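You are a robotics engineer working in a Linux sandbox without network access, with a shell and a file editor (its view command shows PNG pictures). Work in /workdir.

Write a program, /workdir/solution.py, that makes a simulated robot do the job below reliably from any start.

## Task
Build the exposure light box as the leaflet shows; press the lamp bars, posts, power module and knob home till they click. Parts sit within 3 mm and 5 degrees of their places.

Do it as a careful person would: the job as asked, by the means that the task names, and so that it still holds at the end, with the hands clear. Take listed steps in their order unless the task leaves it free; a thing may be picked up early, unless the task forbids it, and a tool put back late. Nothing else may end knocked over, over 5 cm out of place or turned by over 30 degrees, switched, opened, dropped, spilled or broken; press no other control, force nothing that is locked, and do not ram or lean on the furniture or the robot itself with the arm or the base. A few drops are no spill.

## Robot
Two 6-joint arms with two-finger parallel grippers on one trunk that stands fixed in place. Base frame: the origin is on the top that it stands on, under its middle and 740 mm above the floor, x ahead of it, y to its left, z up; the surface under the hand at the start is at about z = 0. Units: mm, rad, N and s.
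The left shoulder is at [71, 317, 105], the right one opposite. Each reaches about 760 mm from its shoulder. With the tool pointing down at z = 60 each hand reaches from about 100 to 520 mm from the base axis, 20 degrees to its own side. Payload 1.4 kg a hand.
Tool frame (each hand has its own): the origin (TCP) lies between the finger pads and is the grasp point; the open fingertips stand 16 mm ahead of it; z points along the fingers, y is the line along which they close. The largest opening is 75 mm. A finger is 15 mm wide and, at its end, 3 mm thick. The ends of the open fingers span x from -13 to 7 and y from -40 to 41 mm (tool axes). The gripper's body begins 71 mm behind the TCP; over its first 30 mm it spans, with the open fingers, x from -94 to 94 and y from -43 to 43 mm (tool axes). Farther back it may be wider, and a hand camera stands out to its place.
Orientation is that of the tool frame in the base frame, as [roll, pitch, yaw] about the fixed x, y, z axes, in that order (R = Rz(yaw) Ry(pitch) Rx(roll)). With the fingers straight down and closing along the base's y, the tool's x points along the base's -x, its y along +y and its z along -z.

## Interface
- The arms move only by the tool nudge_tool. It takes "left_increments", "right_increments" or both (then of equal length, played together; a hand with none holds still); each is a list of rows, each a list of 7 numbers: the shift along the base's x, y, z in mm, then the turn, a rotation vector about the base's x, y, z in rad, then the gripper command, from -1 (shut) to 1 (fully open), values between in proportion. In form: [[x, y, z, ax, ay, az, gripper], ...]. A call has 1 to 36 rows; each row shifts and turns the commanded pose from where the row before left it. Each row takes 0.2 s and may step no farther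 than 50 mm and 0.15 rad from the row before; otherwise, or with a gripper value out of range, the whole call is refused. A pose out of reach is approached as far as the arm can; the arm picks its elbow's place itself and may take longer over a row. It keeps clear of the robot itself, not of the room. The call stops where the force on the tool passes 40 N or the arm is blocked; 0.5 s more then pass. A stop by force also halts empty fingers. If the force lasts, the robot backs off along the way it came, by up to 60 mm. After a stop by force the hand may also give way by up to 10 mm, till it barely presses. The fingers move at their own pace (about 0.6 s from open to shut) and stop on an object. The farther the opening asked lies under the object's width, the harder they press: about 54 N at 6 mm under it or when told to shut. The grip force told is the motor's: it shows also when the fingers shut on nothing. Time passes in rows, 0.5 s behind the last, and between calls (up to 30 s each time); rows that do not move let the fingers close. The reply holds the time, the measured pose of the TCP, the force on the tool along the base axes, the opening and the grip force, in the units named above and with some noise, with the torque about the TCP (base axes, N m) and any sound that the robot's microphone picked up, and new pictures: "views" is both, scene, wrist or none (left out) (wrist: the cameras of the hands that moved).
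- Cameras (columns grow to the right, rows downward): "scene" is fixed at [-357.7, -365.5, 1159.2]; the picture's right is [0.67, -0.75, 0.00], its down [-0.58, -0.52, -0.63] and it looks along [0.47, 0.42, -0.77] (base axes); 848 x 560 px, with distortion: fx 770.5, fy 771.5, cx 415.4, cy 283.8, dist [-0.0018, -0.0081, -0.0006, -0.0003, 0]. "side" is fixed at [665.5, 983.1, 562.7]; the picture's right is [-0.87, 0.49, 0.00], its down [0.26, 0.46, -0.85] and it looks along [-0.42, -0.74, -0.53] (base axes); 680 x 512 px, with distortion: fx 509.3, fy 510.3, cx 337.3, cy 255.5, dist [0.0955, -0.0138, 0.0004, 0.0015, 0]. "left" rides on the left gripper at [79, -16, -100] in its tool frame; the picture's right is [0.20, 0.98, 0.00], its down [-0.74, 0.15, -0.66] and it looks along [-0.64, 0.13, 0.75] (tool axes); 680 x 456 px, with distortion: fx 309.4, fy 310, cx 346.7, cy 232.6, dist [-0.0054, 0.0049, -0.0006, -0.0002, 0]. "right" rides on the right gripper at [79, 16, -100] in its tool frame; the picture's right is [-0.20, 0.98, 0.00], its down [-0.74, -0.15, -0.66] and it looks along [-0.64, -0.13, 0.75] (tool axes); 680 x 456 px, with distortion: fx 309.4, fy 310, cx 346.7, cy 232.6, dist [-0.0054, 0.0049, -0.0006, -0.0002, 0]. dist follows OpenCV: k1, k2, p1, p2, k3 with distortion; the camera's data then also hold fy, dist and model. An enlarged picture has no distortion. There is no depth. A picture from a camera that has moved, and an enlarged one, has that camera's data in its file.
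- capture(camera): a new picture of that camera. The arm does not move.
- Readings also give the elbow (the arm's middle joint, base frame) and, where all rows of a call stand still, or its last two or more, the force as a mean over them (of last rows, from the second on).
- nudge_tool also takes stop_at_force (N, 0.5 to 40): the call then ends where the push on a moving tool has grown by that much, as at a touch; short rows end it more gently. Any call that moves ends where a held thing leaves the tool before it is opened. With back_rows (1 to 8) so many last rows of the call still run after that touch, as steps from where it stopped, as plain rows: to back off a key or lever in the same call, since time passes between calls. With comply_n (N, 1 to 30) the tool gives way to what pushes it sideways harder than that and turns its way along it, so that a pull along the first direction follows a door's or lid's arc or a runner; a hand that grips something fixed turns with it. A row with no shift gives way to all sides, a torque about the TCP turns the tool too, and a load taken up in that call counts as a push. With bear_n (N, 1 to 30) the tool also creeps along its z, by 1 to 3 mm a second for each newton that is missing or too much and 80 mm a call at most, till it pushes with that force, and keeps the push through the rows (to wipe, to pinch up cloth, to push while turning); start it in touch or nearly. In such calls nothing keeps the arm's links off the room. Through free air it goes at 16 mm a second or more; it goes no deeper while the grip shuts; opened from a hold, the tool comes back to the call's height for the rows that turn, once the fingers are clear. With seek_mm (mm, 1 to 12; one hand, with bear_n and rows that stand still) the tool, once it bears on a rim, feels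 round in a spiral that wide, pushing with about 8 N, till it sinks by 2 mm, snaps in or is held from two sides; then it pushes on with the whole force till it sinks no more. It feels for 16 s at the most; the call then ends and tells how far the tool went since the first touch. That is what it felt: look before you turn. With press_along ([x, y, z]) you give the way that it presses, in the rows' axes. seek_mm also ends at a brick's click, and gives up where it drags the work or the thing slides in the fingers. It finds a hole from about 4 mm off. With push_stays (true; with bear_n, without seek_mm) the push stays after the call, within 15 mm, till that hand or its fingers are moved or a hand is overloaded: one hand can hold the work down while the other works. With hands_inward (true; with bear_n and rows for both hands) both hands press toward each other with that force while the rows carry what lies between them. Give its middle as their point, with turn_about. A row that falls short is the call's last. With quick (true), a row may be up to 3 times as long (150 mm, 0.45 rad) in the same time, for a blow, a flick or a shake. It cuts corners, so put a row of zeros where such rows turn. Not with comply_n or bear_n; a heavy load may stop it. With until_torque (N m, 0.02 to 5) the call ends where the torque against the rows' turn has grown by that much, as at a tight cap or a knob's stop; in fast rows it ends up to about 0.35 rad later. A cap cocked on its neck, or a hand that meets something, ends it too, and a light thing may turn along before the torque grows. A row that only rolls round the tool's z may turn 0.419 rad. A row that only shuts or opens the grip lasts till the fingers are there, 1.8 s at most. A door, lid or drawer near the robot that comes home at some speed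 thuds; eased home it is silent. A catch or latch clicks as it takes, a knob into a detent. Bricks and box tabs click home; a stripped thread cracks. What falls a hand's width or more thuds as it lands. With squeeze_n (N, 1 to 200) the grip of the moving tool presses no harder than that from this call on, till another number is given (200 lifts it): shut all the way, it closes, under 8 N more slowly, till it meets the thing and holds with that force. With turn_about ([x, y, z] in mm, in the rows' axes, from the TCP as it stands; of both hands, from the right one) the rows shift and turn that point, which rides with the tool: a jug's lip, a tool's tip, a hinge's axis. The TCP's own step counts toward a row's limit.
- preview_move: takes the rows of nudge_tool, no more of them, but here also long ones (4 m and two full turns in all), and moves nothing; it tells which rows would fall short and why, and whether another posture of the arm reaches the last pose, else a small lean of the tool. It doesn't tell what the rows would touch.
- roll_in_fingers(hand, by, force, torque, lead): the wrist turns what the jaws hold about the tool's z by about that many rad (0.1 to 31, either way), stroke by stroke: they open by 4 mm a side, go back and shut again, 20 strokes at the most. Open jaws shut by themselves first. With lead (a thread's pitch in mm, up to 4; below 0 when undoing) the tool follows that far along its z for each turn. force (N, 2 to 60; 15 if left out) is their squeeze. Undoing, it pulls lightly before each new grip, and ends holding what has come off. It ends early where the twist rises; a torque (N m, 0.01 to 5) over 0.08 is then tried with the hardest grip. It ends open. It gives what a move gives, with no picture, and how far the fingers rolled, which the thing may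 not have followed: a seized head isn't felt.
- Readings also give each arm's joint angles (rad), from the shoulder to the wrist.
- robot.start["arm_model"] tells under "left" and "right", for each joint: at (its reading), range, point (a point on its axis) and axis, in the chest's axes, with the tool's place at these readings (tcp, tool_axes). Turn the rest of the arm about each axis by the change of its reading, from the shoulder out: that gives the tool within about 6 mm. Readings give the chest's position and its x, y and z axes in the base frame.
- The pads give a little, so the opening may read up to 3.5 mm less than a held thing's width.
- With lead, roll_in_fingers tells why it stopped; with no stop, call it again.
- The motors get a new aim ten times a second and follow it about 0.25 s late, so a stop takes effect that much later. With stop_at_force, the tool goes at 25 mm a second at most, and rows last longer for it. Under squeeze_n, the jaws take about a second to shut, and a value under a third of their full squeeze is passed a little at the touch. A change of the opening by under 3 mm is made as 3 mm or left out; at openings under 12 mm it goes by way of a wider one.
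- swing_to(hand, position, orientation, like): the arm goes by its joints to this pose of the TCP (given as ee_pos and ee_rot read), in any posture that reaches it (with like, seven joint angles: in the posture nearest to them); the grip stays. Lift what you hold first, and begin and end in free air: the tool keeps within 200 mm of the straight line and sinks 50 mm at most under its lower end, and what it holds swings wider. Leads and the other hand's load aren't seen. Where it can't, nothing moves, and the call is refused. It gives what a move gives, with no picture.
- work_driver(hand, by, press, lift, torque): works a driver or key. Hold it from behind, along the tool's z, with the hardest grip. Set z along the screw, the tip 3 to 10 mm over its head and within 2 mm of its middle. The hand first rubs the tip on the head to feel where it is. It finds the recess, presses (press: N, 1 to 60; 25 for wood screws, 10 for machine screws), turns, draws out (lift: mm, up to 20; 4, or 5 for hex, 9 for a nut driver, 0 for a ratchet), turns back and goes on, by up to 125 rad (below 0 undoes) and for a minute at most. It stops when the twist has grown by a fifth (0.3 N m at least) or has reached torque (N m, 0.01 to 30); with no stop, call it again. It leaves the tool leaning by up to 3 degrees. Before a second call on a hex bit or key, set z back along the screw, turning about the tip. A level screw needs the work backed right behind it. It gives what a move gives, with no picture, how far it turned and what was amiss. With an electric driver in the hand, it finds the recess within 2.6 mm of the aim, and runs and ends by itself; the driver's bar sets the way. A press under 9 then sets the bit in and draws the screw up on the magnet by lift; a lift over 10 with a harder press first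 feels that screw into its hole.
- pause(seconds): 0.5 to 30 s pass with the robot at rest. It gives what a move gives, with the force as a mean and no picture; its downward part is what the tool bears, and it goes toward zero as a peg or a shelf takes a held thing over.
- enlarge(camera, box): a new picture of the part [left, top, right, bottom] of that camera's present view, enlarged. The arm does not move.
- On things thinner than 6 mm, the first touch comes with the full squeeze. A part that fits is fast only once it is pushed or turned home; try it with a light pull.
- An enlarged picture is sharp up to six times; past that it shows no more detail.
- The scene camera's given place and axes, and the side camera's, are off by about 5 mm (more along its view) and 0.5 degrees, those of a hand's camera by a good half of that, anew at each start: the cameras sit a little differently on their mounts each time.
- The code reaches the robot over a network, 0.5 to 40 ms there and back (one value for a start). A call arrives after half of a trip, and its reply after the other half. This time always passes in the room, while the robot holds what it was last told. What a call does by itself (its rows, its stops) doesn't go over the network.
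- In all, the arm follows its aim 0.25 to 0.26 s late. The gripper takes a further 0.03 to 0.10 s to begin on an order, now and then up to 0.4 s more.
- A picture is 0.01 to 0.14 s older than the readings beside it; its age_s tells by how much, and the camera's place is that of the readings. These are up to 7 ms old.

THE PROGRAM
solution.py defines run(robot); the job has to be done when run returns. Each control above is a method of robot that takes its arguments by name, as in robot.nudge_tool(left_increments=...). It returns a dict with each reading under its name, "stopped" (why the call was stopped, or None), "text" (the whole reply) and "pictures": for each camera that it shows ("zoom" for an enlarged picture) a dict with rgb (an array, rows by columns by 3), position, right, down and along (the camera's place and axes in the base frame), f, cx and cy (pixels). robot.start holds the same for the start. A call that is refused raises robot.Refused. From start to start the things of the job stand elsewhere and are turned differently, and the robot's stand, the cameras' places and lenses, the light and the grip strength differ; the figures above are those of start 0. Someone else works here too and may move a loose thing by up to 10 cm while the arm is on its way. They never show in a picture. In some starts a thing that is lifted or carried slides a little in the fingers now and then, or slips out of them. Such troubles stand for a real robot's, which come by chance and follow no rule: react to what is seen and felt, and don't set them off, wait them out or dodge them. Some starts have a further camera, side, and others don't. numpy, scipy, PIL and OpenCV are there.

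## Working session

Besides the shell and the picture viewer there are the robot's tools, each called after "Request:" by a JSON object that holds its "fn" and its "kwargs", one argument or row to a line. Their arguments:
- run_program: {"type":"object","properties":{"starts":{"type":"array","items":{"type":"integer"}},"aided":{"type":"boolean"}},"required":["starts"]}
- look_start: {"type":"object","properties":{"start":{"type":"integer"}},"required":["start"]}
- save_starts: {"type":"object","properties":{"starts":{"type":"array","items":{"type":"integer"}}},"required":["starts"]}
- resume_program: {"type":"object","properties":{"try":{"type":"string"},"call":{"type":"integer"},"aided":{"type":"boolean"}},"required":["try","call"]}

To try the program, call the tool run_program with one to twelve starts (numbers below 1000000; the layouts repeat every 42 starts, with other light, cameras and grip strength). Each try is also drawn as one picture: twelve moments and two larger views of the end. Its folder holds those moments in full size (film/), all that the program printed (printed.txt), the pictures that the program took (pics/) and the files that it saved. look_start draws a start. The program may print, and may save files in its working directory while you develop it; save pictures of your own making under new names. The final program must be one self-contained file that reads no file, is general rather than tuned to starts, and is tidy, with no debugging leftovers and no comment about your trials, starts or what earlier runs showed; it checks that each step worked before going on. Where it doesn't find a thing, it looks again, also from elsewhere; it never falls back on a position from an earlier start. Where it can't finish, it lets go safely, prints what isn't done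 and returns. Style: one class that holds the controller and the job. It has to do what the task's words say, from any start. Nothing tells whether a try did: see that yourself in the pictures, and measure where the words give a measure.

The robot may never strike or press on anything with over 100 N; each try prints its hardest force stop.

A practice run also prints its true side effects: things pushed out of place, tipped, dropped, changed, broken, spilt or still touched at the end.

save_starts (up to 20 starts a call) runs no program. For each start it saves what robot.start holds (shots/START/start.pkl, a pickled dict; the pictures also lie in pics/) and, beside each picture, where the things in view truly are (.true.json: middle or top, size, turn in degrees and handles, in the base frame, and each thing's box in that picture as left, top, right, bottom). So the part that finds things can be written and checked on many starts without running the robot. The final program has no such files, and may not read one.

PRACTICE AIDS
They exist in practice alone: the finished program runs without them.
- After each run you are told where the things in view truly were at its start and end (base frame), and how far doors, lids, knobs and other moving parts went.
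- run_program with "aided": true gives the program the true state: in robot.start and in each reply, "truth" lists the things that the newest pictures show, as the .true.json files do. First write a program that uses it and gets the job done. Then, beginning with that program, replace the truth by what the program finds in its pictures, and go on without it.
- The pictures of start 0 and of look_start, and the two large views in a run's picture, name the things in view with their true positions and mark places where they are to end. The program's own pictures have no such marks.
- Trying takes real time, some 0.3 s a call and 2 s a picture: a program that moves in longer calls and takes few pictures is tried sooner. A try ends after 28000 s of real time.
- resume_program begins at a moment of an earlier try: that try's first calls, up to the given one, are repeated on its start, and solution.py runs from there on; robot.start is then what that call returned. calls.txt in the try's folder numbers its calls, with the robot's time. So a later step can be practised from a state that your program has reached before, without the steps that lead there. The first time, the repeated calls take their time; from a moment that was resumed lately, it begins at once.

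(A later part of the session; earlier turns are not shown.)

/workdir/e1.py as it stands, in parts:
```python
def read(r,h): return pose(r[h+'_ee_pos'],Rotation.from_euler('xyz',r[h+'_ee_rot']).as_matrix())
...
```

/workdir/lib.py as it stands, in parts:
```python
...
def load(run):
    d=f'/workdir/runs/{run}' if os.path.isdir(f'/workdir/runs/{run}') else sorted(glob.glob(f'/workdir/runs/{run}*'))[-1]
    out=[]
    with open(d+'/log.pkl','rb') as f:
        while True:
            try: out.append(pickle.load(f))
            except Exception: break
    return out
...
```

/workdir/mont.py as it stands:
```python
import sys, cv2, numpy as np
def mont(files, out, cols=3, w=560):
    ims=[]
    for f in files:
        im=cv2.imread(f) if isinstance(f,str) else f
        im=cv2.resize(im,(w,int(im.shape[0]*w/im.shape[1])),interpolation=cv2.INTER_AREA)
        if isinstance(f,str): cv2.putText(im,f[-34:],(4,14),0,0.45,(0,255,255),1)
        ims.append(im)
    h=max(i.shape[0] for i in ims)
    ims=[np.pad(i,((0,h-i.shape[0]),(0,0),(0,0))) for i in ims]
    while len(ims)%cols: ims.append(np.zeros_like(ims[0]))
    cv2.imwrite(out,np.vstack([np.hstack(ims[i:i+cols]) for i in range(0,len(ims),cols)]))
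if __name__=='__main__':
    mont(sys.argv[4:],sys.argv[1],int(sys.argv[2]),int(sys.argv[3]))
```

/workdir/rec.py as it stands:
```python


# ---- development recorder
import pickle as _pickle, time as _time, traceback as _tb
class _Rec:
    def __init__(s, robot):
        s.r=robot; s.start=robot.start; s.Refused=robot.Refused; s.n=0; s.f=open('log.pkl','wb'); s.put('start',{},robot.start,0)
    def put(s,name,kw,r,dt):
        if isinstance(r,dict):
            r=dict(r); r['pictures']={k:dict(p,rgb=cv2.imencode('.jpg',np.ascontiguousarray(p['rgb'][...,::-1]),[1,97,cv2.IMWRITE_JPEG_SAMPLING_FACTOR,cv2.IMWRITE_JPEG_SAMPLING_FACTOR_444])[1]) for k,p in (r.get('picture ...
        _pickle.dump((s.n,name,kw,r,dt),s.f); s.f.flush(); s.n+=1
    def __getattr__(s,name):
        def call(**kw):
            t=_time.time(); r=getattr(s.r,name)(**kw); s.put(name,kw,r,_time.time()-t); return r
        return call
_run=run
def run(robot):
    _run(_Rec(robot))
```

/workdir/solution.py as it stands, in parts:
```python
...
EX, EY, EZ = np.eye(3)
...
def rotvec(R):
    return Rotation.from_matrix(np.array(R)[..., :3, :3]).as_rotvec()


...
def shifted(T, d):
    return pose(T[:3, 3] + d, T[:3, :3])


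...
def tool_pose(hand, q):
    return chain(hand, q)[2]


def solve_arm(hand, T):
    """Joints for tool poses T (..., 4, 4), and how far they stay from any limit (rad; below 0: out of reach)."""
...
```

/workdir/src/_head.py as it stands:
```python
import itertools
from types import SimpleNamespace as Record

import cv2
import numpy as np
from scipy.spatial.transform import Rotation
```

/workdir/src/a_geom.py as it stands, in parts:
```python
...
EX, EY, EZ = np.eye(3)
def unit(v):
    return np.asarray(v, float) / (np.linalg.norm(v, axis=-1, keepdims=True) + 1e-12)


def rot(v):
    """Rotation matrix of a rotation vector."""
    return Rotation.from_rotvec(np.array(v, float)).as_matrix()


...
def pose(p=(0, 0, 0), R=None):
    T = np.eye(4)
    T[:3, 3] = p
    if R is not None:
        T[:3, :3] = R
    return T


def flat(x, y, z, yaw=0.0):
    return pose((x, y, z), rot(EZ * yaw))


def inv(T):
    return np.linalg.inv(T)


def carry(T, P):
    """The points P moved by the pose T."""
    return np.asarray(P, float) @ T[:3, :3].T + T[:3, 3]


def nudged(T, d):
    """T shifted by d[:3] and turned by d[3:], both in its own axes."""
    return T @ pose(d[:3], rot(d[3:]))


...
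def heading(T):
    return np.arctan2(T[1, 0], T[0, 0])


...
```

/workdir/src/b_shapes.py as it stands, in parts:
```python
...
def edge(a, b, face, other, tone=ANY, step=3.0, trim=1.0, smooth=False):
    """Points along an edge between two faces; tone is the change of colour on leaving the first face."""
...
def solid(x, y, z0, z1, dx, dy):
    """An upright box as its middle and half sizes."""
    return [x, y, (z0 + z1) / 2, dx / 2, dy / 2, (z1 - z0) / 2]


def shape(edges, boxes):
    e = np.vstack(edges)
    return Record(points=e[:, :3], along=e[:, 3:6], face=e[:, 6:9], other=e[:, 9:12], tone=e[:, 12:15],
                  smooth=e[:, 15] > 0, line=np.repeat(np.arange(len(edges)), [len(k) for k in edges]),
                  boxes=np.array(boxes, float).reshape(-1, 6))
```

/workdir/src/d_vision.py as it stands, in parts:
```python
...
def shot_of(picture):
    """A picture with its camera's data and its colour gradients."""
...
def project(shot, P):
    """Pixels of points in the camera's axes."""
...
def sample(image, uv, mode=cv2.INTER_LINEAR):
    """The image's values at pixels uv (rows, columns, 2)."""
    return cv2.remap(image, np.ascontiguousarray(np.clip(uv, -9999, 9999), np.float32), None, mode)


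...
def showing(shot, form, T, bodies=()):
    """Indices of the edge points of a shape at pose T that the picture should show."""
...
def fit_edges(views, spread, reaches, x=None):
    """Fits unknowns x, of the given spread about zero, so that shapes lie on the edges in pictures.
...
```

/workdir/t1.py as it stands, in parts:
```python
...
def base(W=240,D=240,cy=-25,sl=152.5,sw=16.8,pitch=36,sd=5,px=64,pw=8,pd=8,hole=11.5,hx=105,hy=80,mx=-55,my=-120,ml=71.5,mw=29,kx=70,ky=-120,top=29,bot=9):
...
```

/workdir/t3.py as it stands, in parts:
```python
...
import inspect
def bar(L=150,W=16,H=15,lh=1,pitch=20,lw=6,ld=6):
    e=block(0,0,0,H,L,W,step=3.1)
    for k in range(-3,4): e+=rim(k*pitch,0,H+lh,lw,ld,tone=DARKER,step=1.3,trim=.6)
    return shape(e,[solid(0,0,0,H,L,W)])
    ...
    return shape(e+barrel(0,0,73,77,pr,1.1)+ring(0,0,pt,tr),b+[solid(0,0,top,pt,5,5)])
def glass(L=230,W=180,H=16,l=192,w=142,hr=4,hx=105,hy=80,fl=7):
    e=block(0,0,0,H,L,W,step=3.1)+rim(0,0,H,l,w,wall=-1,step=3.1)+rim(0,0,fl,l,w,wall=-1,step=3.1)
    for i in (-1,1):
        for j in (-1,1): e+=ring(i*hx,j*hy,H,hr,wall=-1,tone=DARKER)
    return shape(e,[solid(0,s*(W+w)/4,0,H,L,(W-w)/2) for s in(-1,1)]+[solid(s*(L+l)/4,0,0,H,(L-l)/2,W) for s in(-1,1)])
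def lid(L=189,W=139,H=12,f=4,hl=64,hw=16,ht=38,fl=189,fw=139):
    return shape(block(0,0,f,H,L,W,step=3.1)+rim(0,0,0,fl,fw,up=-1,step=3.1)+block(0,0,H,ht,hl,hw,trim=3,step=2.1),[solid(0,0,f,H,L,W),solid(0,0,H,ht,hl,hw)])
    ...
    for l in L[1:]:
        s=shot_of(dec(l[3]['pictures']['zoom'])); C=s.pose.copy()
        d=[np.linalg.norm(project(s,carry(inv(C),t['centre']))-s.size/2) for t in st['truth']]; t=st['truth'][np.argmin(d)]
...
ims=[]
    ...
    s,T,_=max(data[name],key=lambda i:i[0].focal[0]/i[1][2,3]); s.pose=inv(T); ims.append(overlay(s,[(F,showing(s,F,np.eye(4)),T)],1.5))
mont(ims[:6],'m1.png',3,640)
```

View /workdir/m1.png

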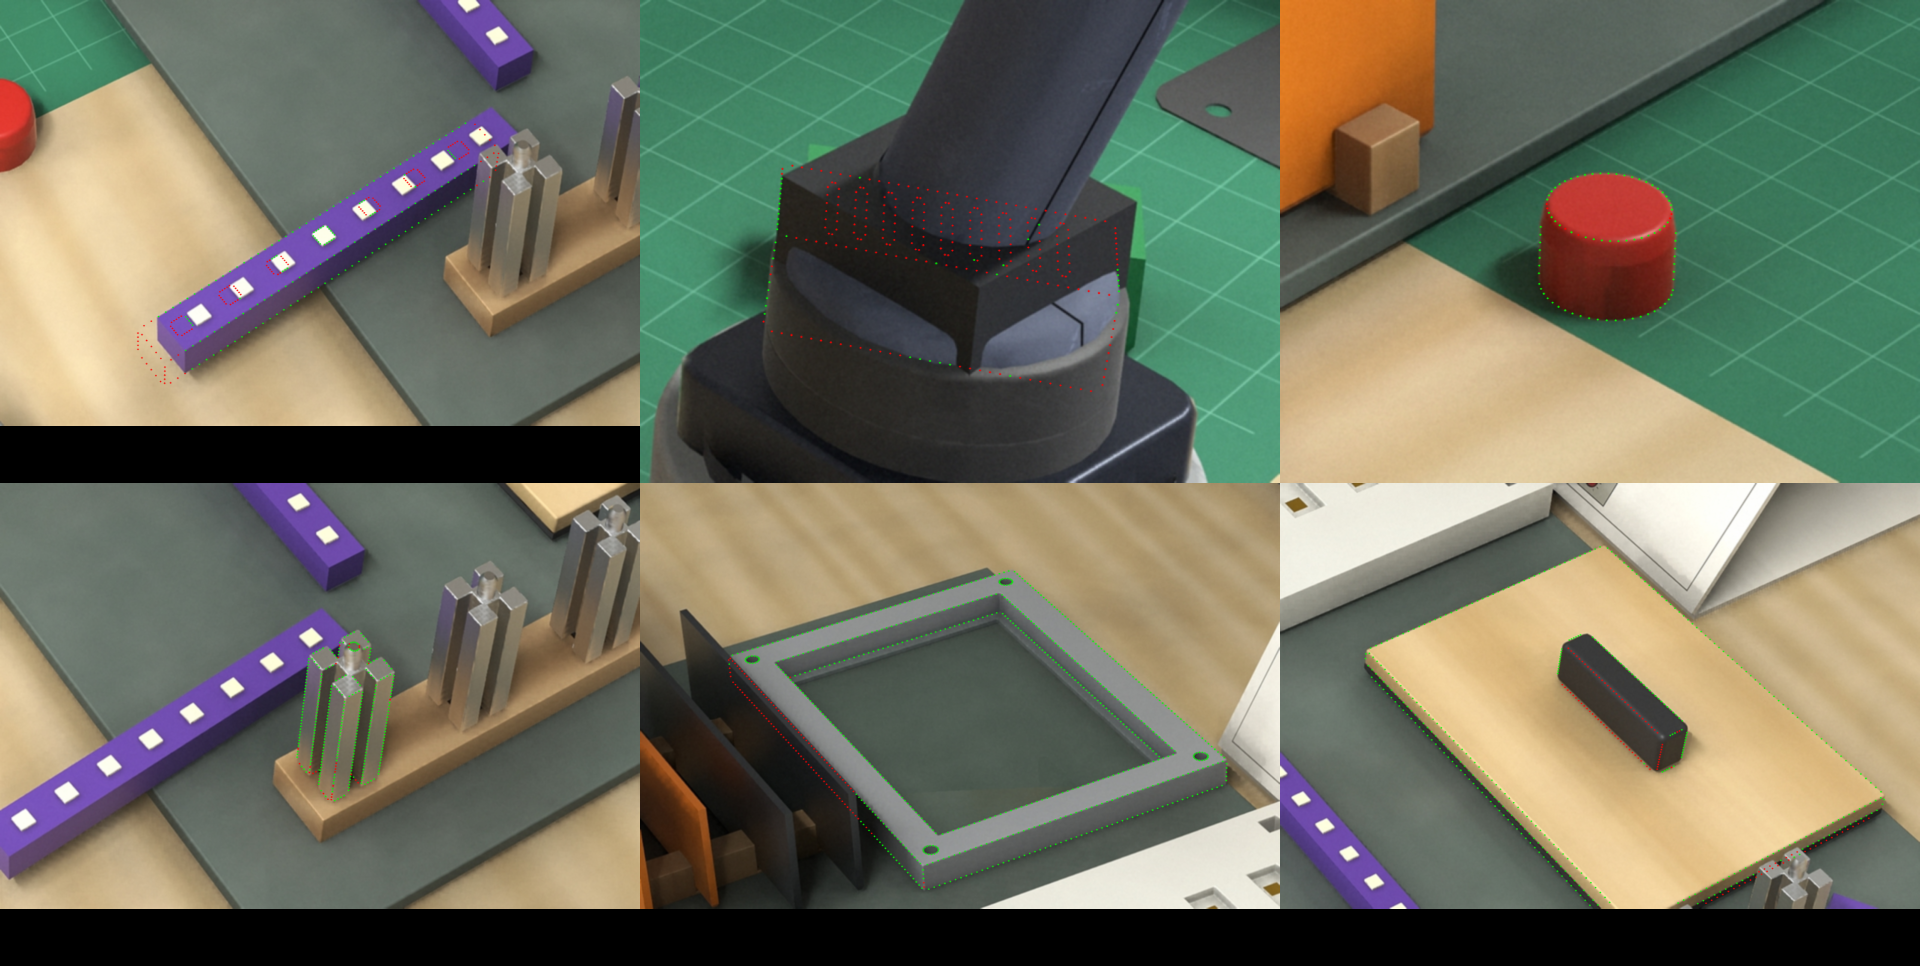

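View /workdir/m2.png

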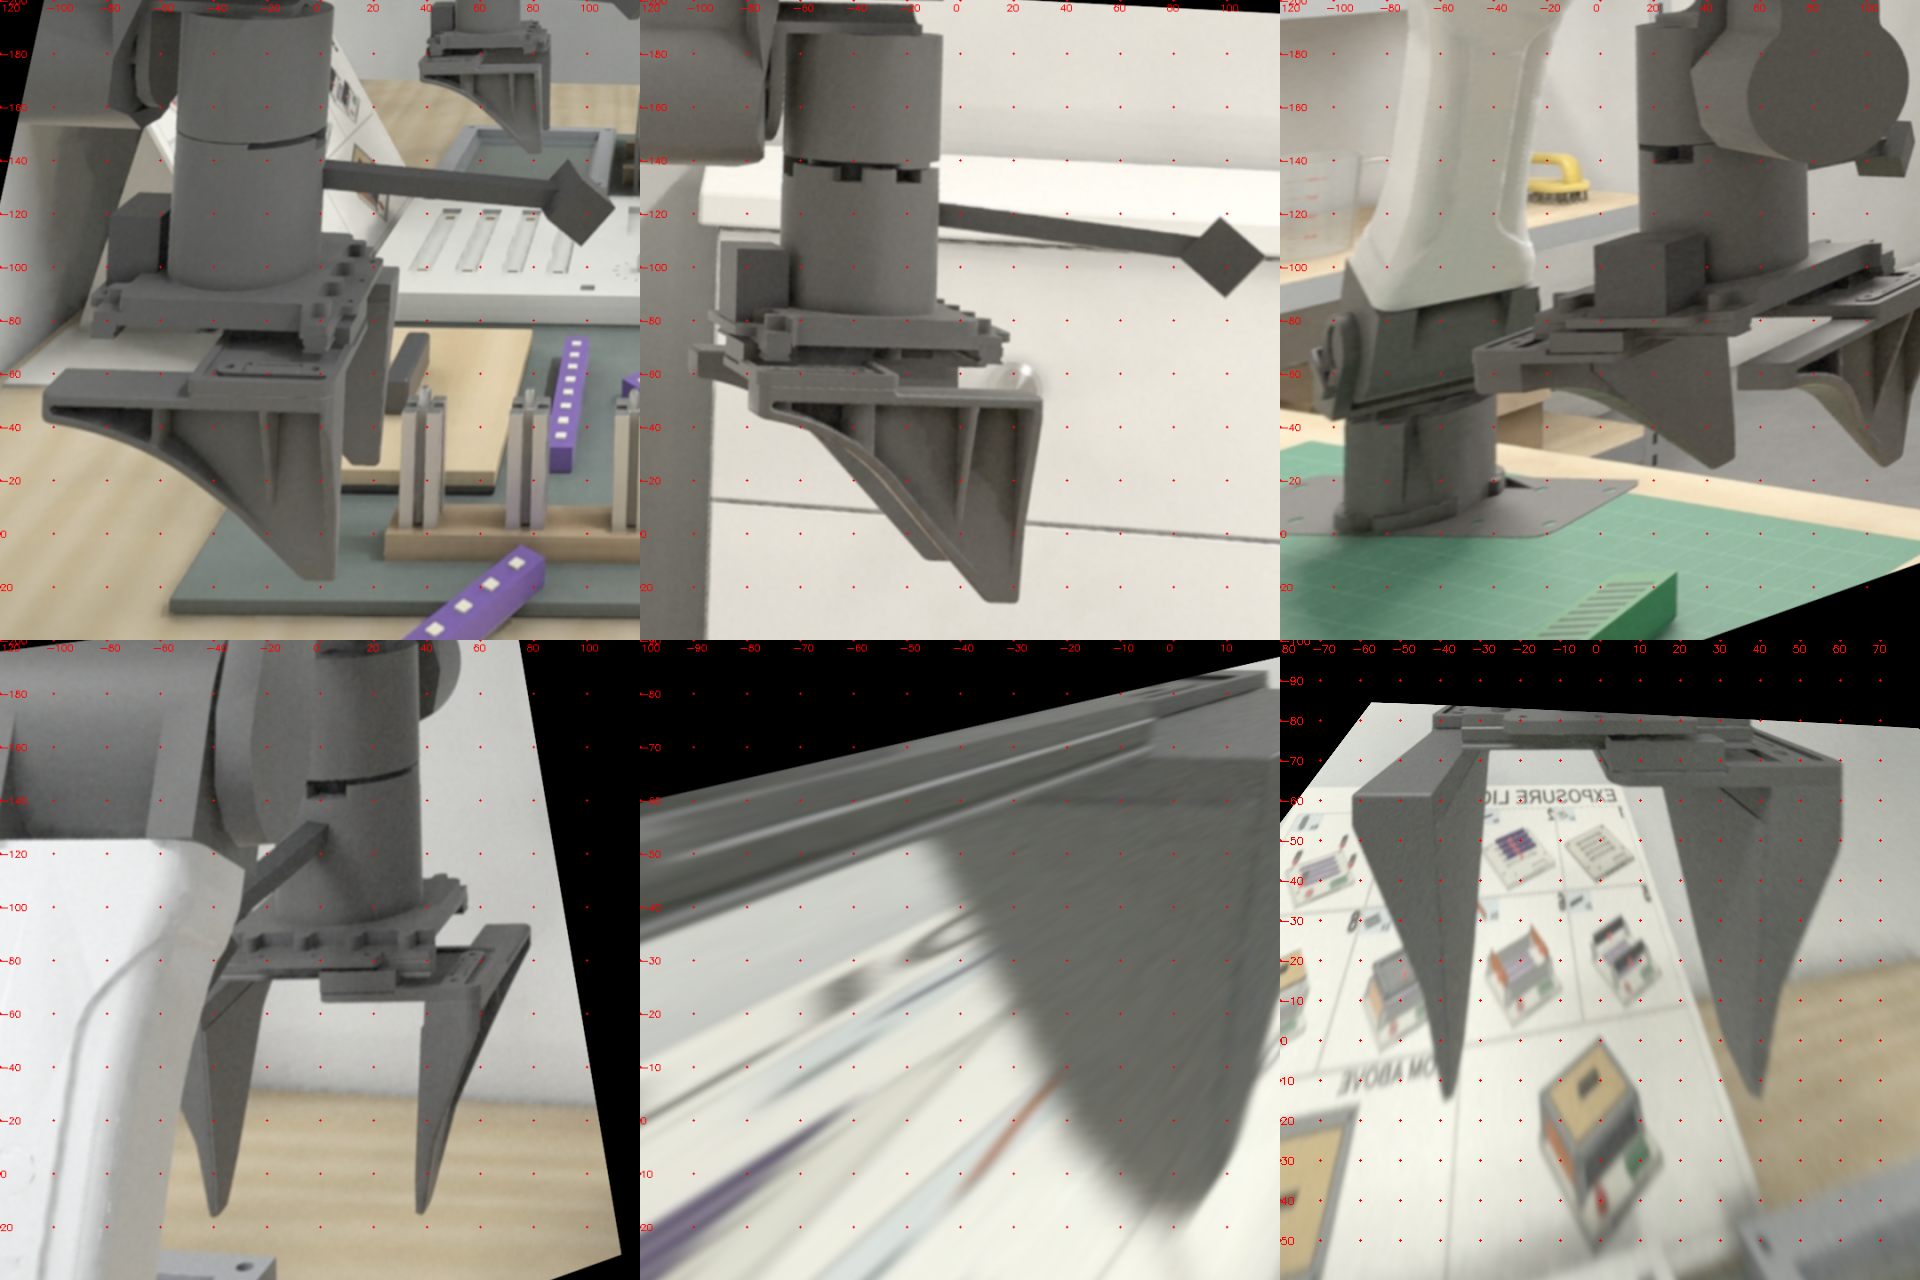

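```bash
cd /workdir
cat >> lib.py <<'EOF'
def true_kit(things):
    P=np.array([t['centre'][:2] for t in things if t['name']=='corner post']); Wl=np.array([t['centre'][:2] for t in things if 'wall' in t['name']])
    a,b=np.array([399.,-100]),np.array([-285.,-166]); d=P.mean(0)-Wl.mean(0)
    yaw=np.arctan2(d[1],d[0])-np.arctan2(*(a-b)[::-1]); o=(P.mean(0)+Wl.mean(0))/2-rot(EZ*yaw)[:2,:2]@((a+b)/2)
    return flat(*o,0,yaw)
def shots(s):
    return pickle.load(open(f'/workdir/shots/{s}/start.pkl','rb')), json.load(open(f'/workdir/shots/{s}/pics/000_scene.true.json'))['things']
EOF
cat > t5.py <<'EOF'
from lib import *
from t1 import base
B=base(sl=152,sw=17.8,sd=4.4,hole=11,ml=72,mw=29.6,bot=8)
rng=np.random.default_rng(0); S=[]
for n in range(30):
    st,th=shots(n); K=true_kit(th)
    print(n,K[:2,3].round(),round(np.degrees(heading(K))),end=' | ')
    for cam in ('scene','side'):
        s=shot_of(st['pictures'][cam]); C0=inv(K)@s.pose; best=(0,)
        for tr in range(8):
            C=nudged(C0,rng.normal(size=6)*[0,0,0,.008,.008,0]); s.pose=C; idx=showing(s,B,np.eye(4))
            x,cov,sup=fit_edges([(s,B,idx,lambda x:inv(nudged(C,x)))],[5]*3+[.01]*3,(6,4,2,2))
            if sup[0]>best[0]: best=(sup[0],nudged(C,x))
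        if best[0]>.6: s.pose=best[1]; del s.hidden; S.append((n,s.pose,cam))
print(len(S)); pickle.dump(S,open('S.pkl','wb'))
def get(n,T,cam):
    s=shot_of(shots(n)[0]['pictures'][cam]); s.pose=T; return s
S=[get(*a) for a in S]
def leaf(x0=-200,x1=200,y0=118,z0=0,y1=240,z1=280):
    a,b,c,d=(x0,y0,z0),(x1,y0,z0),(x1,y1,z1),(x0,y1,z1); n=unit([0,-1,.5])
    return shape([edge(p,q,n,-n,step=100)[:1].repeat(40,0)+np.c_[np.outer(np.linspace(.03,.97,40),np.subtract(q,p))+p-edge(p,q,n,-n,step=100)[:1,:3],np.zeros((40,13))] for p,q in ((a,b),(b,c),(c,d),(d,a))],[solid(0,-25,9,29,240,240)])
def tri(obs):
    A=np.zeros((3,3));b=np.zeros(3)
    for s,uv in obs:
        d=unit(s.pose[:3,:3]@np.r_[(np.array(uv)-s.centre)/s.focal,1]); M=np.eye(3)-np.outer(d,d); A+=M; b+=M@s.pose[:3,3]
    return np.linalg.solve(A,b)
def onplane(s,uv,ax,v):
    d=s.pose[:3,:3]@np.r_[(np.array(uv)-s.centre)/s.focal,1]; o=s.pose[:3,3]; return o+d*(v-o[ax])/d[ax]
p=onplane(S[0],(603,307),2,0); print('leaf corner',p,onplane(S[0],(694,174),0,p[0]),onplane(S[0],(533,58),0,-p[0]),onplane(S[0],(671,264),2,0))
def ortho(z,xr,yr,k):
    u,v=np.meshgrid(np.arange(*xr,1/k),np.arange(yr[1],yr[0],-1/k)); ims=[]
    for s in S:
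        if s.pose[2,2]>-.55: continue
        P=carry(inv(s.pose),np.dstack([u,v,0*u+z])); ims.append(sample(s.image,project(s,P)).astype(np.uint8))
    im=np.ascontiguousarray(np.median(ims,0)[...,::-1].astype(np.uint8)); g=50 if k<2 else 20
    for a in range(xr[0],xr[1],g):
        for b in range(yr[0],yr[1],g): cv2.circle(im,(int((a-xr[0])*k),int((yr[1]-b)*k)),1,(0,0,255),-1)
        cv2.putText(im,str(a),(int((a-xr[0])*k)-8,12),0,.35,(0,0,255))
    for b in range(yr[0],yr[1],g): cv2.putText(im,str(b),(0,int((yr[1]-b)*k)+4),0,.35,(0,0,255))
    return im
a=ortho(8,(-850,850),(-650,450),.75); b=ortho(23,(340,460),(-240,40),2.95); c=ortho(29,(-400,-180),(-280,0),2.95)
cv2.imwrite('m1.png',np.hstack([a[:825],b[:825],c[:825]]))
EOF
python3 t5.py; sed -i 's/def bar(L=150,W=16,H=15,lh=1,pitch=20,/def bar(L=150,W=16,H=15,lh=1,pitch=20.5,/; s/        data\[t\[.name.\]\].append(\[s,T,\[\]\])/        if sup[0]>.4 or t["name"]=="pressure lid": data[t["name"]].append([s,T,[]])/; s/(glass,8,(.L.,))/(glass,8,("L","W"))/; s/(lid,19,(.L.,))/(lid,19,("L","W"))/;s/(post,40.5,(.W.,))/(post,40.5,("W","top"))/; s/hy=80,fl=7/hy=80,fl=3/; s/H=12,f=4,hl=64,hw=16/H=13,f=5,hl=69,hw=14/' t3.py; python3 - <<'EOF'
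import re
s=open('/workdir/t3.py').read().replace("mont(ims[:6],'m1.png',3,640)","")
exec(s)
EOF
```

```text
0 [497. 200.] -103 | 1 [474. 254.] -102 | 2 [ 477. -165.] -83 | 3 [424. 320.] -85 | 4 [ 403. -225.] -84 | 5 [432.  64.] -96 | 6 [ 483. -239.] -77 | 7 [458. 285.] -91 | 8 [452. -14.] -78 | 9 [396. 280.] -87 | 10 [473. 228.] -94 | 11 [550. 201.] -127 | 12 [497. 268.] -104 | 13 [ 495. -236.] -80 | 14 [459. 157.] -93 | 15 [467. 344.] -94 | 16 [425. 250.] -92 | 17 [467. 357.] -96 | 18 [480. 305.] -98 | 19 [450. 119.] -98 | 20 [433. 175.] -93 | 21 [433.  71.] -100 | 22 [470. 291.] -99 | 23 [440. 125.] -95 | 24 [ 474. -261.] -83 | 25 [547. 212.] -123 | 26 [452. 187.] -91 | 27 [451. 257.] -93 | 28 [451. 366.] -93 | 29 [424. 288.] -88 | 47
leaf corner [210.01 114.79   0.  ] [210.01 262.42 259.73] [-210.01  264.21  257.96] [209.76 301.72   0.  ]
lamp bar 10
{'W': '16.05+-0.05', 'H': '15.17+-0.09', 'lh': '1.04+-0.04', 'pitch': '20.98+-0.02', 'lw': '6.20+-0.09', 'ld': '6.19+-0.07'}
power module 5
{'W': '28.15+-0.07', 'H': '23.93+-0.10', 'pitch': '5.99+-0.01', 'vw': '2.36+-0.04', 'vl': '20.35+-0.11'}
timer knob 6
{'H': '19.47+-0.11', 'r': '13.84+-0.07'}
corner post 10
{'rib': '7.26+-0.01', 'foot': '11.43+-0.16', 'pr': '3.00+-0.11', 'pt': '81.46+-0.10', 'tr': '1.75+-0.08'}
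glass top 4
{'H': '15.21+-0.08', 'l': '192.17+-0.11', 'w': '142.37+-0.08', 'hr': '3.81+-0.08', 'hx': '105.06+-0.12', 'hy': '80.16+-0.11', 'fl': '2.84+-0.10'}
pressure lid 6
{'H': '14.39+-0.10', 'f': '6.35+-0.10', 'hl': '69.20+-0.13', 'hw': '13.15+-0.07', 'ht': '37.66+-0.11', 'fl': '186.41+-0.19', 'fw': '136.72+-0.14'}
short wall 6
{'W': '4.08+-0.05', 'H': '57.86+-0.93'}
```

View /workdir/m1.png

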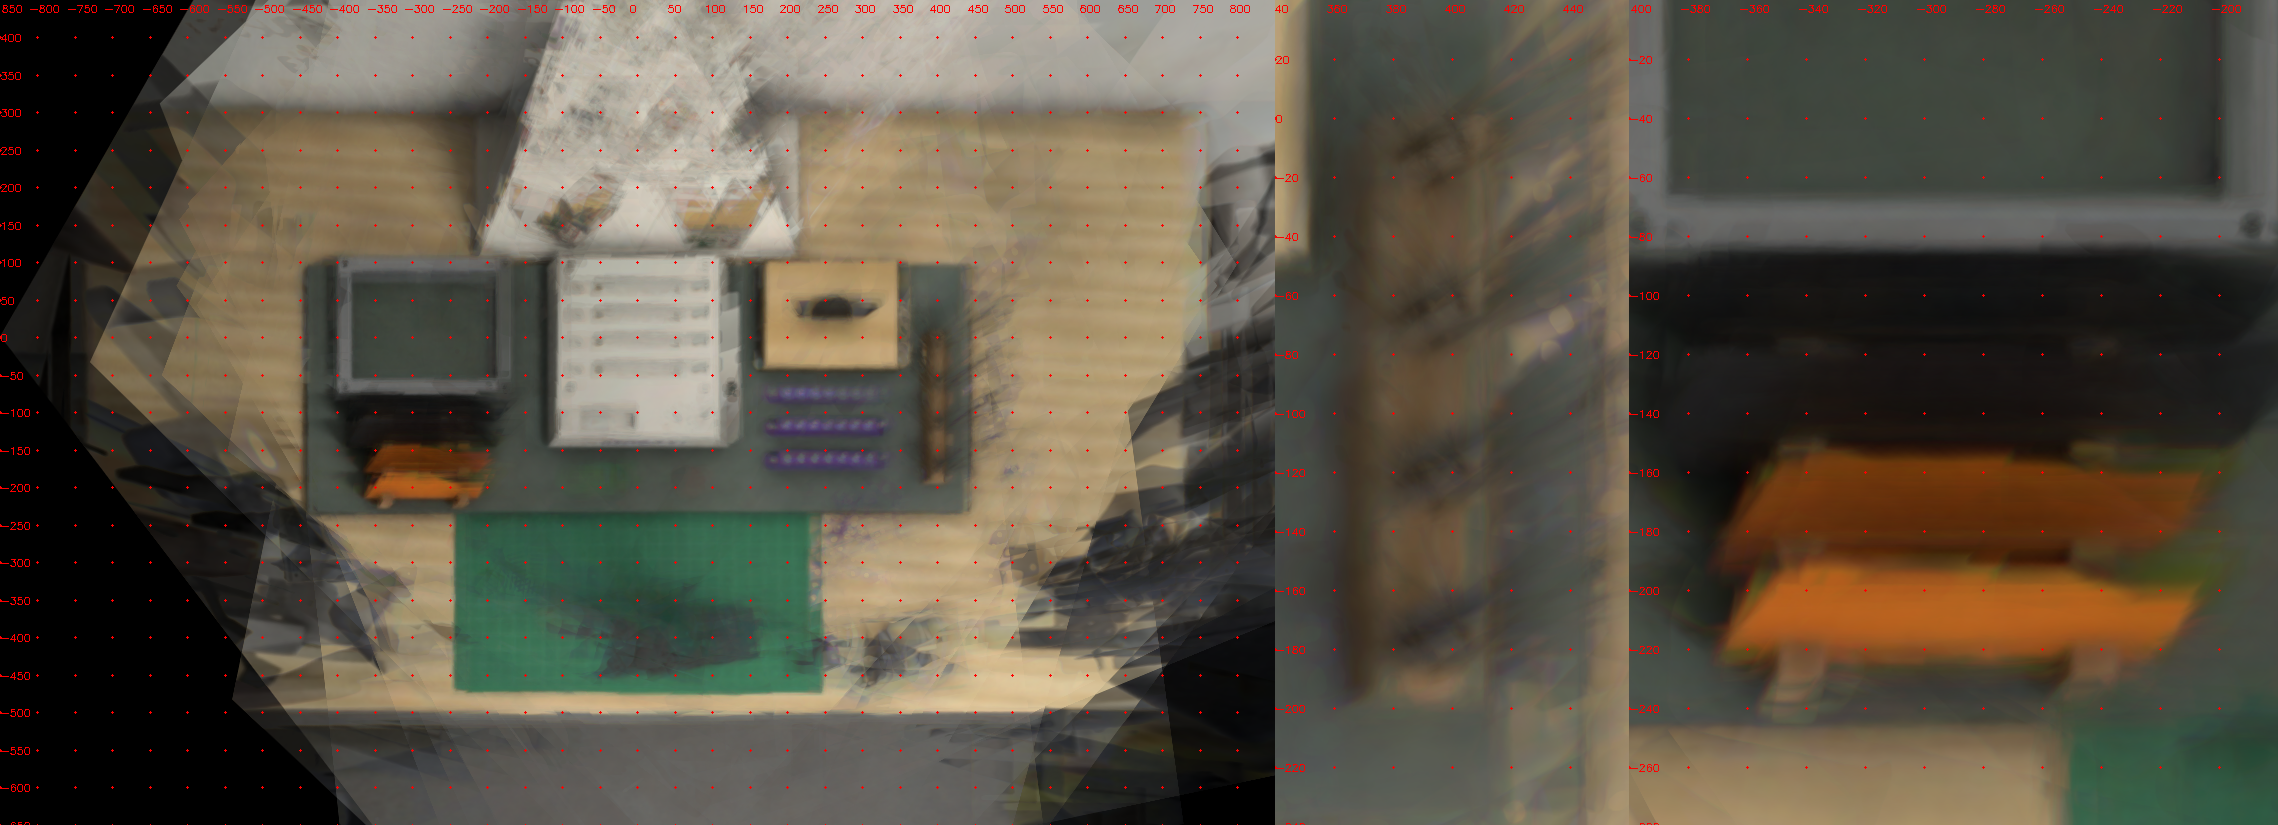

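```bash
cd /workdir
cat > e3.py <<'EOF'
def read(r,h): return pose(r[h+'_ee_pos'],Rotation.from_euler('xyz',r[h+'_ee_rot']).as_matrix())
DOWN=np.diag([-1.,1,-1])
def run(robot):
    np.set_printoptions(precision=1,suppress=True,linewidth=170)
    h='left'; cmd=read(robot.start,h); log=[]
    def show(r,tag):
        T=read(r,h); log.append((tag,robot.n-1,cmd.copy()))
        print(tag,r['t'],T[:3,3],'dq',(solve_arm(h,cmd)[0]-solve_arm(h,T)[0])*1000,r[h+'_ft_force'],r[h+'_ft_torque'],r['stopped'] or '')
    def go(T,views='none',g=-1,rate=.06,**kw):
        nonlocal cmd
        q0=solve_arm(h,cmd)[0]; q1,m=solve_arm(h,T)
        n=int(max(np.abs(q1-q0).max()/rate,1))+1; rows=[]
        for s in np.linspace(0,1,n+1)[1:]:
            N=tool_pose(h,q0+(q1-q0)*s); rows.append([*(N[:3,3]-cmd[:3,3]),*rotvec(N[:3,:3]@cmd[:3,:3].T),g]); cmd=N
        rows=np.array(rows).tolist()
        for i in range(0,len(rows),36): r=robot.nudge_tool(left_increments=rows[i:i+36],views=views if i+36>=len(rows) else 'none',**kw)
        return r
    show(go(pose((240,600,220),rot(EZ*1.0)@rot(EY*-0.4)@DOWN)),'up')
    show(go(pose((400,240,220),rot(EY*-0.4)@DOWN)),'over')
    K=flat(497,200,0,np.radians(-102.8))
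    for name,at,R in (('A',(0,-85,29),rot(EY*-0.5)@DOWN),('B',(0,-85,29),rot(EX*-0.4)@rot(EZ*1.35)@DOWN)):
        T=pose(carry(K,at)-R@[0,0,16]+EZ*15,R); show(go(shifted(T,EZ*40)),name)
        show(go(T,'wrist'),name+'0')
        for k in range(1,8): show(go(shifted(T,-EZ*(8+k*5)),'wrist',rate=.01),name+str(k))
        show(go(T,'wrist'),name+'back')
        r=go(shifted(T,-EZ*30),rate=.02,stop_at_force=4); show(r,name+'stop'); print(r['text'][:200]); 
        r=robot.nudge_tool(left_increments=[[0,0,0,0,0,0,-1]]*12,bear_n=20,views='wrist'); show(r,name+'bear'); print({k:v for k,v in r.items() if k not in robot.start})
        r=robot.nudge_tool(left_increments=[[0,0,0,0,0,0,-1]]*12,bear_n=20,seek_mm=3,press_along=[0,0,-1],views='wrist'); show(r,name+'seek'); print({k:v for k,v in r.items() if k not in robot.start})
        cmd=read(r,h); show(go(shifted(T,EZ*10),'wrist'),name+'after')
    q=solve_arm(h,cmd)[0]
    for d in (10,2,2,2,-2,-2,-2,-2,-2,-2,-2,-2,-2,20,-20):
        q=q+d/1000*np.array([1,-1,1,-1,1,1]); show(go(tool_pose(h,q),'wrist'),f'j{d}')
    import pickle; pickle.dump(log,open('cmd.pkl','wb'))
EOF
cat src/_head.py src/[a-d]*.py e3.py rec.py > solution.py
```

```text
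(no output)
```

Request:
{"fn": "run_program", "kwargs": {
  "starts": [0]
}}

```text
start 0: the program ran to its end; ended at 95 s after 45 calls; force stops 0; side effects: uv base is still touched; picture: runs/006_start0/film.png
truly, at the start (base frame, mm): short wall middle [350.0, 527.0, 41.0], turned -103.0 degrees; short wall middle [383.0, 519.0, 41.0], turned -103.0 degrees; long wall middle [416.0, 512.0, 41.0], turned -103.0 degrees; long wall middle [449.0, 504.0, 41.0], turned -103.0 degrees; glass top middle [564.0, 477.0, 17.0], turned -103.0 degrees; pressure lid middle [458.0, -57.0, 28.0], turned -103.0 degrees; lamp bar middle [132.0, -9.0, 8.0], turned 121.0 degrees; lamp bar middle [273.0, -10.0, 17.0], turned -103.0 degrees; lamp bar middle [316.0, -19.0, 17.0], turned -103.0 degrees; lamp bar middle [273.0, -234.0, 13.0], turned 9.0 degrees; corner post middle [229.0, -148.0, 52.0], turned -103.0 degrees; corner post middle [283.0, -161.0, 52.0], turned -103.0 degrees; corner post middle [336.0, -173.0, 52.0], turned -103.0 degrees; corner post middle [390.0, -185.0, 52.0], turned -103.0 degrees; power module middle [313.0, 294.0, 21.0], turned -103.0 degrees; timer knob middle [153.0, 132.0, 10.0], turned 31.0 degrees
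truly, at the end (base frame, mm): short wall middle [350.0, 527.0, 41.0], turned -103.0 degrees; short wall middle [383.0, 519.0, 41.0], turned -103.0 degrees; long wall middle [416.0, 512.0, 41.0], turned -103.0 degrees; long wall middle [449.0, 504.0, 41.0], turned -103.0 degrees; glass top middle [564.0, 477.0, 17.0], turned -103.0 degrees; pressure lid middle [458.0, -58.0, 28.0], turned -103.0 degrees; lamp bar middle [132.0, -9.0, 8.0], turned 121.0 degrees; lamp bar middle [273.0, -10.0, 17.0], turned -103.0 degrees; lamp bar middle [316.0, -20.0, 17.0], turned -103.0 degrees; lamp bar middle [273.0, -234.0, 13.0], turned 9.0 degrees; corner post middle [229.0, -148.0, 52.0], turned -103.0 degrees; corner post middle [283.0, -161.0, 52.0], turned -103.0 degrees; corner post middle [337.0, -173.0, 52.0], turned -103.0 degrees; corner post middle [390.0, -186.0, 52.0], turned -103.0 degrees; power module middle [314.0, 294.0, 21.0], turned -103.0 degrees; timer knob middle [153.0, 132.0, 10.0], turned 31.0 degrees
3.7, 226.5, 54.1]
left_ee_rot: [-3.029, -0.656, -1.819]
left_ft_force: [-0.5, -0.4, 0.6]
left_ft_torque: [-0.08, 0.0, 0.01]
left_opening: 0.0
left_finger_force: 40.4
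left_joint
Bbear 63.0 [389.5 215.3  49.9] dq [ -74.6   38.4 -113.1   -9.5  265.2  -75.1] [-0.6, 9.7, 16.0] [0.97, 0.05, 0.03] 
{'left_mean force': [-0.72, 7.53, 12.78], 'right_mean force': [0.17, 0.0, -0.05], "left joints allow a turn about the tool's z of": [3.491, -0.698]}
Bseek 79.7 [389.5 219.   48.7] dq [ -83.1   60.6 -140.6   27.4  255.9  -75.4] [0.1, -1.1, 7.9] [-0.07, -0.05, 0.02] 
{'left_mean force': [-0.37, 0.91, 9.72], 'right_mean force': [-0.06, 0.02, -0.01], "left joints allow a turn about the tool's z of": [3.491, -0.698], 'the left tool went since the first touch': [-0.1, 0.2, 0.0]}
Bafter 81.3 [395.4 226.1  50.1] dq [ 11.8   5.5 -71.5  10.5 -48.3  24.4] [-1.6, -1.5, 3.5] [-0.06, 0.01, 0.05] 
j10 82.2 [396.6 230.   49.7] dq [ 19.1  -0.2 -60.2   5.1 -58.2  28.4] [-1.2, -1.9, 4.6] [-0.02, 0.03, -0.01] 
j2 83.2 [396.5 229.9  49.7] dq [ 21.   -2.1 -58.6   3.2 -55.3  30.2] [0.3, -1.3, 3.7] [-0.04, 0.07, 0.01] 
j2 84.1 [397.  231.3  49.8] dq [ 20.1  -3.7 -55.6   1.7 -55.8  30. ] [-0.4, -1.7, 4.5] [-0.05, 0.02, 0.01] 
j2 85.0 [397.4 233.2  49.8] dq [ 17.9  -3.7 -54.8   2.4 -56.9  28.2] [-0.8, -0.8, 4.2] [-0.1, 0.04, 0.01] 
j-2 86.0 [397.5 233.1  49.7] dq [ 16.2  -2.1 -56.6   4.7 -58.8  26.5] [-0.6, -0.5, 4.4] [-0.08, 0.0, 0.01] 
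j-2 86.9 [397.5 233.1  49.7] dq [ 14.4  -1.4 -56.8   4.2 -61.5  26.9] [0.4, -0.2, 5.7] [-0.03, 0.04, 0.01] 
j-2 87.9 [397.5 233.   49.8] dq [ 12.6   1.6 -59.8   7.  -63.3  27.1] [-1.6, -0.6, 4.2] [-0.05, 0.0, -0.02] 
j-2 88.8 [397.2 232.2  49.5] dq [ 13.    6.  -66.   12.6 -65.9  29.9] [-0.9, -1.1, 4.9] [0.01, 0.01, -0.04] 
j-2 89.8 [397.3 233.   49.7] dq [  7.9   7.5 -67.3  14.1 -65.8  23. ] [-0.9, -1.3, 4.1] [0.01, 0.03, 0.0] 
j-2 90.7 [397.3 232.8  49.7] dq [  6.7   7.9 -67.1  13.7 -68.3  21.2] [-1.5, -0.5, 5.3] [0.0, 0.02, 0.01] 
j-2 91.7 [397.6 232.   49.9] dq [  7.3  -1.2 -53.7  -0.7 -70.7  20.6] [-2.6, -1.5, 4.6] [-0.03, 0.0, 0.02] 
j-2 92.6 [397.3 231.2  49.8] dq [  7.5   2.2 -58.1   3.  -72.5  20.9] [-1.8, 0.1, 4.4] [0.0, 0.0, 0.02] 
j-2 93.5 [397.2 230.9  49.8] dq [  7.2   4.6 -59.9   4.5 -76.6  20.6] [-0.2, 0.9, 6.2] [-0.04, 0.06, 0.01] 
j20 94.5 [397.7 233.9  49.9] dq [ 19.8  -1.4 -56.    5.5 -59.3  30. ] [-0.9, -2.3, 3.7] [-0.04, 0.08, 0.01] 
j-20 95.4 [397.9 231.5  50. ] dq [  5.9   6.1 -60.4   7.  -77.7  24.2] [0.9, 1.9, 5.2] [0.03, 0.04, 0.02]
```

```bash
cd /workdir; head -c 4500 runs/006*/printed.txt
```

```text
up 4.0 [240.2 600.3 216.8] dq [ 0.8 -5.9 -4.7  1.6 -0.9 -2.5] [-0.1, -0.4, -0.8] [-0.02, 0.0, 0.03] 
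over 8.7 [400.  240.9 218.8] dq [-6.1  3.8 -9.7  7.1  6.9  1.3] [1.7, -1.0, 1.5] [-0.03, -0.02, -0.03] 
A 11.4 [406.7 219.5  97.7] dq [ -4.8  -7.9   9.8 -10.4   7.7  -6.4] [0.3, 0.3, 0.6] [-0.01, 0.01, 0.01] 
A0 12.6 [407.5 219.7  60.8] dq [ -6.5   0.8  10.6 -10.4   8.9  -6.2] [0.7, 0.6, 0.0] [-0.03, 0.04, 0.0] 
A1 14.3 [406.8 219.   47.2] dq [-4.   2.4  6.5 -8.   8.3 -5. ] [0.2, -0.3, 3.1] [0.03, 0.04, 0.0] 
A2 15.5 [406.9 218.9  47.1] dq [ -2.3  13.9  12.4 -19.    5.   -4.3] [-0.3, 0.1, 5.0] [-0.01, 0.05, -0.03] 
A3 16.6 [407.3 218.9  46.8] dq [ -1.7  27.8  13.6 -23.1   3.2  -5.1] [-2.7, 0.4, 5.9] [0.03, 0.04, 0.02] 
A4 17.7 [409.7 218.5  46.5] dq [ -2.2  35.5  21.  -25.8   3.1  -6.1] [-2.3, 0.9, 7.2] [0.0, 0.05, -0.03] 
A5 18.9 [411.5 218.   46.1] dq [ -1.2  45.2  25.9 -28.5   0.9  -5.1] [-4.6, 0.6, 10.7] [0.02, 0.07, -0.02] 
A6 20.0 [413.4 217.5  45.9] dq [ -0.6  55.1  31.2 -31.6  -0.1  -6.2] [-4.8, 0.7, 12.8] [0.0, 0.09, -0.02] 
A7 21.2 [417.6 217.   45.3] dq [ -0.1  61.   36.6 -24.2  -4.6  -6.7] [-5.6, 0.8, 14.6] [0.0, 0.1, 0.02] 
Aback 22.3 [404.9 220.9  55.4] dq [ -1.9   0.7 -10.8   6.1  -3.7  -7. ] [-0.5, 0.6, -0.9] [-0.01, -0.01, -0.01] 
Astop 23.8 [405.9 220.5  47.5] dq [ -2.   34.5  44.1 -76.2  -3.   -6.1] [-0.5, -0.2, 0.7] [0.02, 0.02, 0.0] stopped in row 5 (left hand): the force on the tool changed by as much as was asked; the commanded pose now lies on the row's line, as far along as the tool got
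t: 23.8
left_ee_pos: [405.9, 220.5, 47.5]
left_ee_rot: [3.136, 0.503, 3.137]
left_ft_force: [-0.5, -0.2, 0.7]
left_ft_torque: [0.02, 0.02, 0.0]
left_opening: 0.0
left_finger_force: 40.5
left_joint ang
Abear 26.8 [427.2 216.4  46. ] dq [ -8.4  -8.2  67.7  -3.6   5.6 -17.4] [-7.8, 1.1, 14.1] [-0.06, 0.08, 0.02] 
{'left_mean force': [-7.27, 0.8, 12.29], 'right_mean force': [-0.03, -0.08, 0.09], "left joints allow a turn about the tool's z of": [2.269, -1.92]}
Aseek 43.5 [427.  216.9  44.6] dq [ -8.7  63.  -64.7 167.9   5.1 -23.4] [-3.4, -0.5, 8.2] [0.02, -0.08, -0.02] 
{'left_mean force': [-1.72, 0.2, 9.04], 'right_mean force': [0.04, -0.04, -0.01], "left joints allow a turn about the tool's z of": [2.443, -1.92], 'the left tool went since the first touch': [0.2, 0.0, -0.5]}
Aafter 45.3 [395.7 222.2  47.2] dq [ -3.5 -25.6 -43.2  13.7  -0.3  17.4] [1.0, -0.4, 2.7] [0.01, -0.05, 0.03] 
B 49.4 [380.7 233.8  66.4] dq [ -83.2  -16.5 -185.8   66.2  126.8 -147.2] [-2.5, -1.7, -0.6] [0.05, -0.05, 0.0] 
B0 50.5 [382.3 231.7  50.1] dq [ -93.   -10.8 -122.5   -4.8  170.4 -145.4] [-1.0, 3.2, 8.4] [0.06, 0.06, 0.02] 
B1 52.1 [383.4 229.4  49.3] dq [-101.3    0.9 -111.5  -26.1  213.2 -142.7] [-1.8, 5.5, 13.3] [0.07, 0.04, 0.0] 
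B2 53.0 [383.7 229.   49.1] dq [-104.2   -0.2  -98.1  -46.9  225.3 -145.8] [-2.3, 5.7, 15.1] [0.07, 0.06, -0.02] 
B3 54.0 [383.9 228.7  48.7] dq [-109.6    1.8  -92.9  -58.9  243.5 -148.4] [-4.5, 5.4, 18.4] [0.59, -0.02, 0.08] 
B4 54.9 [383.9 228.6  48.5] dq [-109.3    9.   -83.   -75.8  243.6 -148.1] [-3.5, 4.9, 21.1] [0.89, 0.01, 0.02] 
B5 55.8 [383.9 228.6  48.3] dq [-109.3   16.4  -73.3  -92.9  243.6 -148.1] [-3.9, 7.2, 25.2] [1.22, 0.05, 0.0] 
B6 56.8 [384.1 228.4  48.2] dq [-108.6   23.9  -63.2 -110.   243.7 -147.3] [-4.6, 5.5, 27.8] [1.51, -0.03, 0.04] 
B7 57.7 [383.4 228.5  46.5] dq [-109.5   27.4  -56.1 -126.7  244.3 -148.2] [-4.3, 7.4, 29.1] [1.9, 0.0, -0.02] 
Bback 58.9 [384.  228.2  49.9] dq [ -99.8  -26.9 -129.8    7.3  221.3 -148.2] [0.3, 3.1, 8.5] [-0.03, 0.0, -0.02] 
Bstop 59.9 [383.7 226.5  54.1] dq [-102.1   17.   -61.8 -110.7  241.9 -147.3] [-0.5, -0.4, 0.6] [-0.08, 0.0, 0.01] stopped in row 3 (left hand): the force on the tool changed by as much as was asked; the commanded pose now lies on the row's line, as far along as the tool got
t: 59.9
left_ee_pos: [383.7, 226.5, 54.1]
left_ee_rot: [-3.029, -0.656, -1.819]
left_ft_force: [-0.5, -0.4, 0.6]
left_ft_torque: [-0.08, 0.0, 0.01]
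left_opening: 0.0
left_finger_force: 40.4
left_joint
Bbear 63.0 [389.5 215.3  49.9] dq [ -74.6   38.4 -113.1   -9.5  265.2  -75.1] [-0.6, 9.7, 16.0] [0.97, 0.05, 0.03] 
{'left_mean force': [-0.72, 7.53, 12.78], 'right_mean force': [0.17, 0.0, -0.05], "left joints allow a turn about the tool's z of": [3.491, -0.698]}
Bseek 79.7 [389.5 219.   48.7] dq [ -83.1   60.6 -140.6   27.4  255.9  -75.4] [0.1, -1.1, 7.9] [-0.07, -0.05, 0.02] 
{'left_mean force': [-0.37, 0.91, 9.72], 'right_mean force': [-0.06, 0.02, -0.01
```

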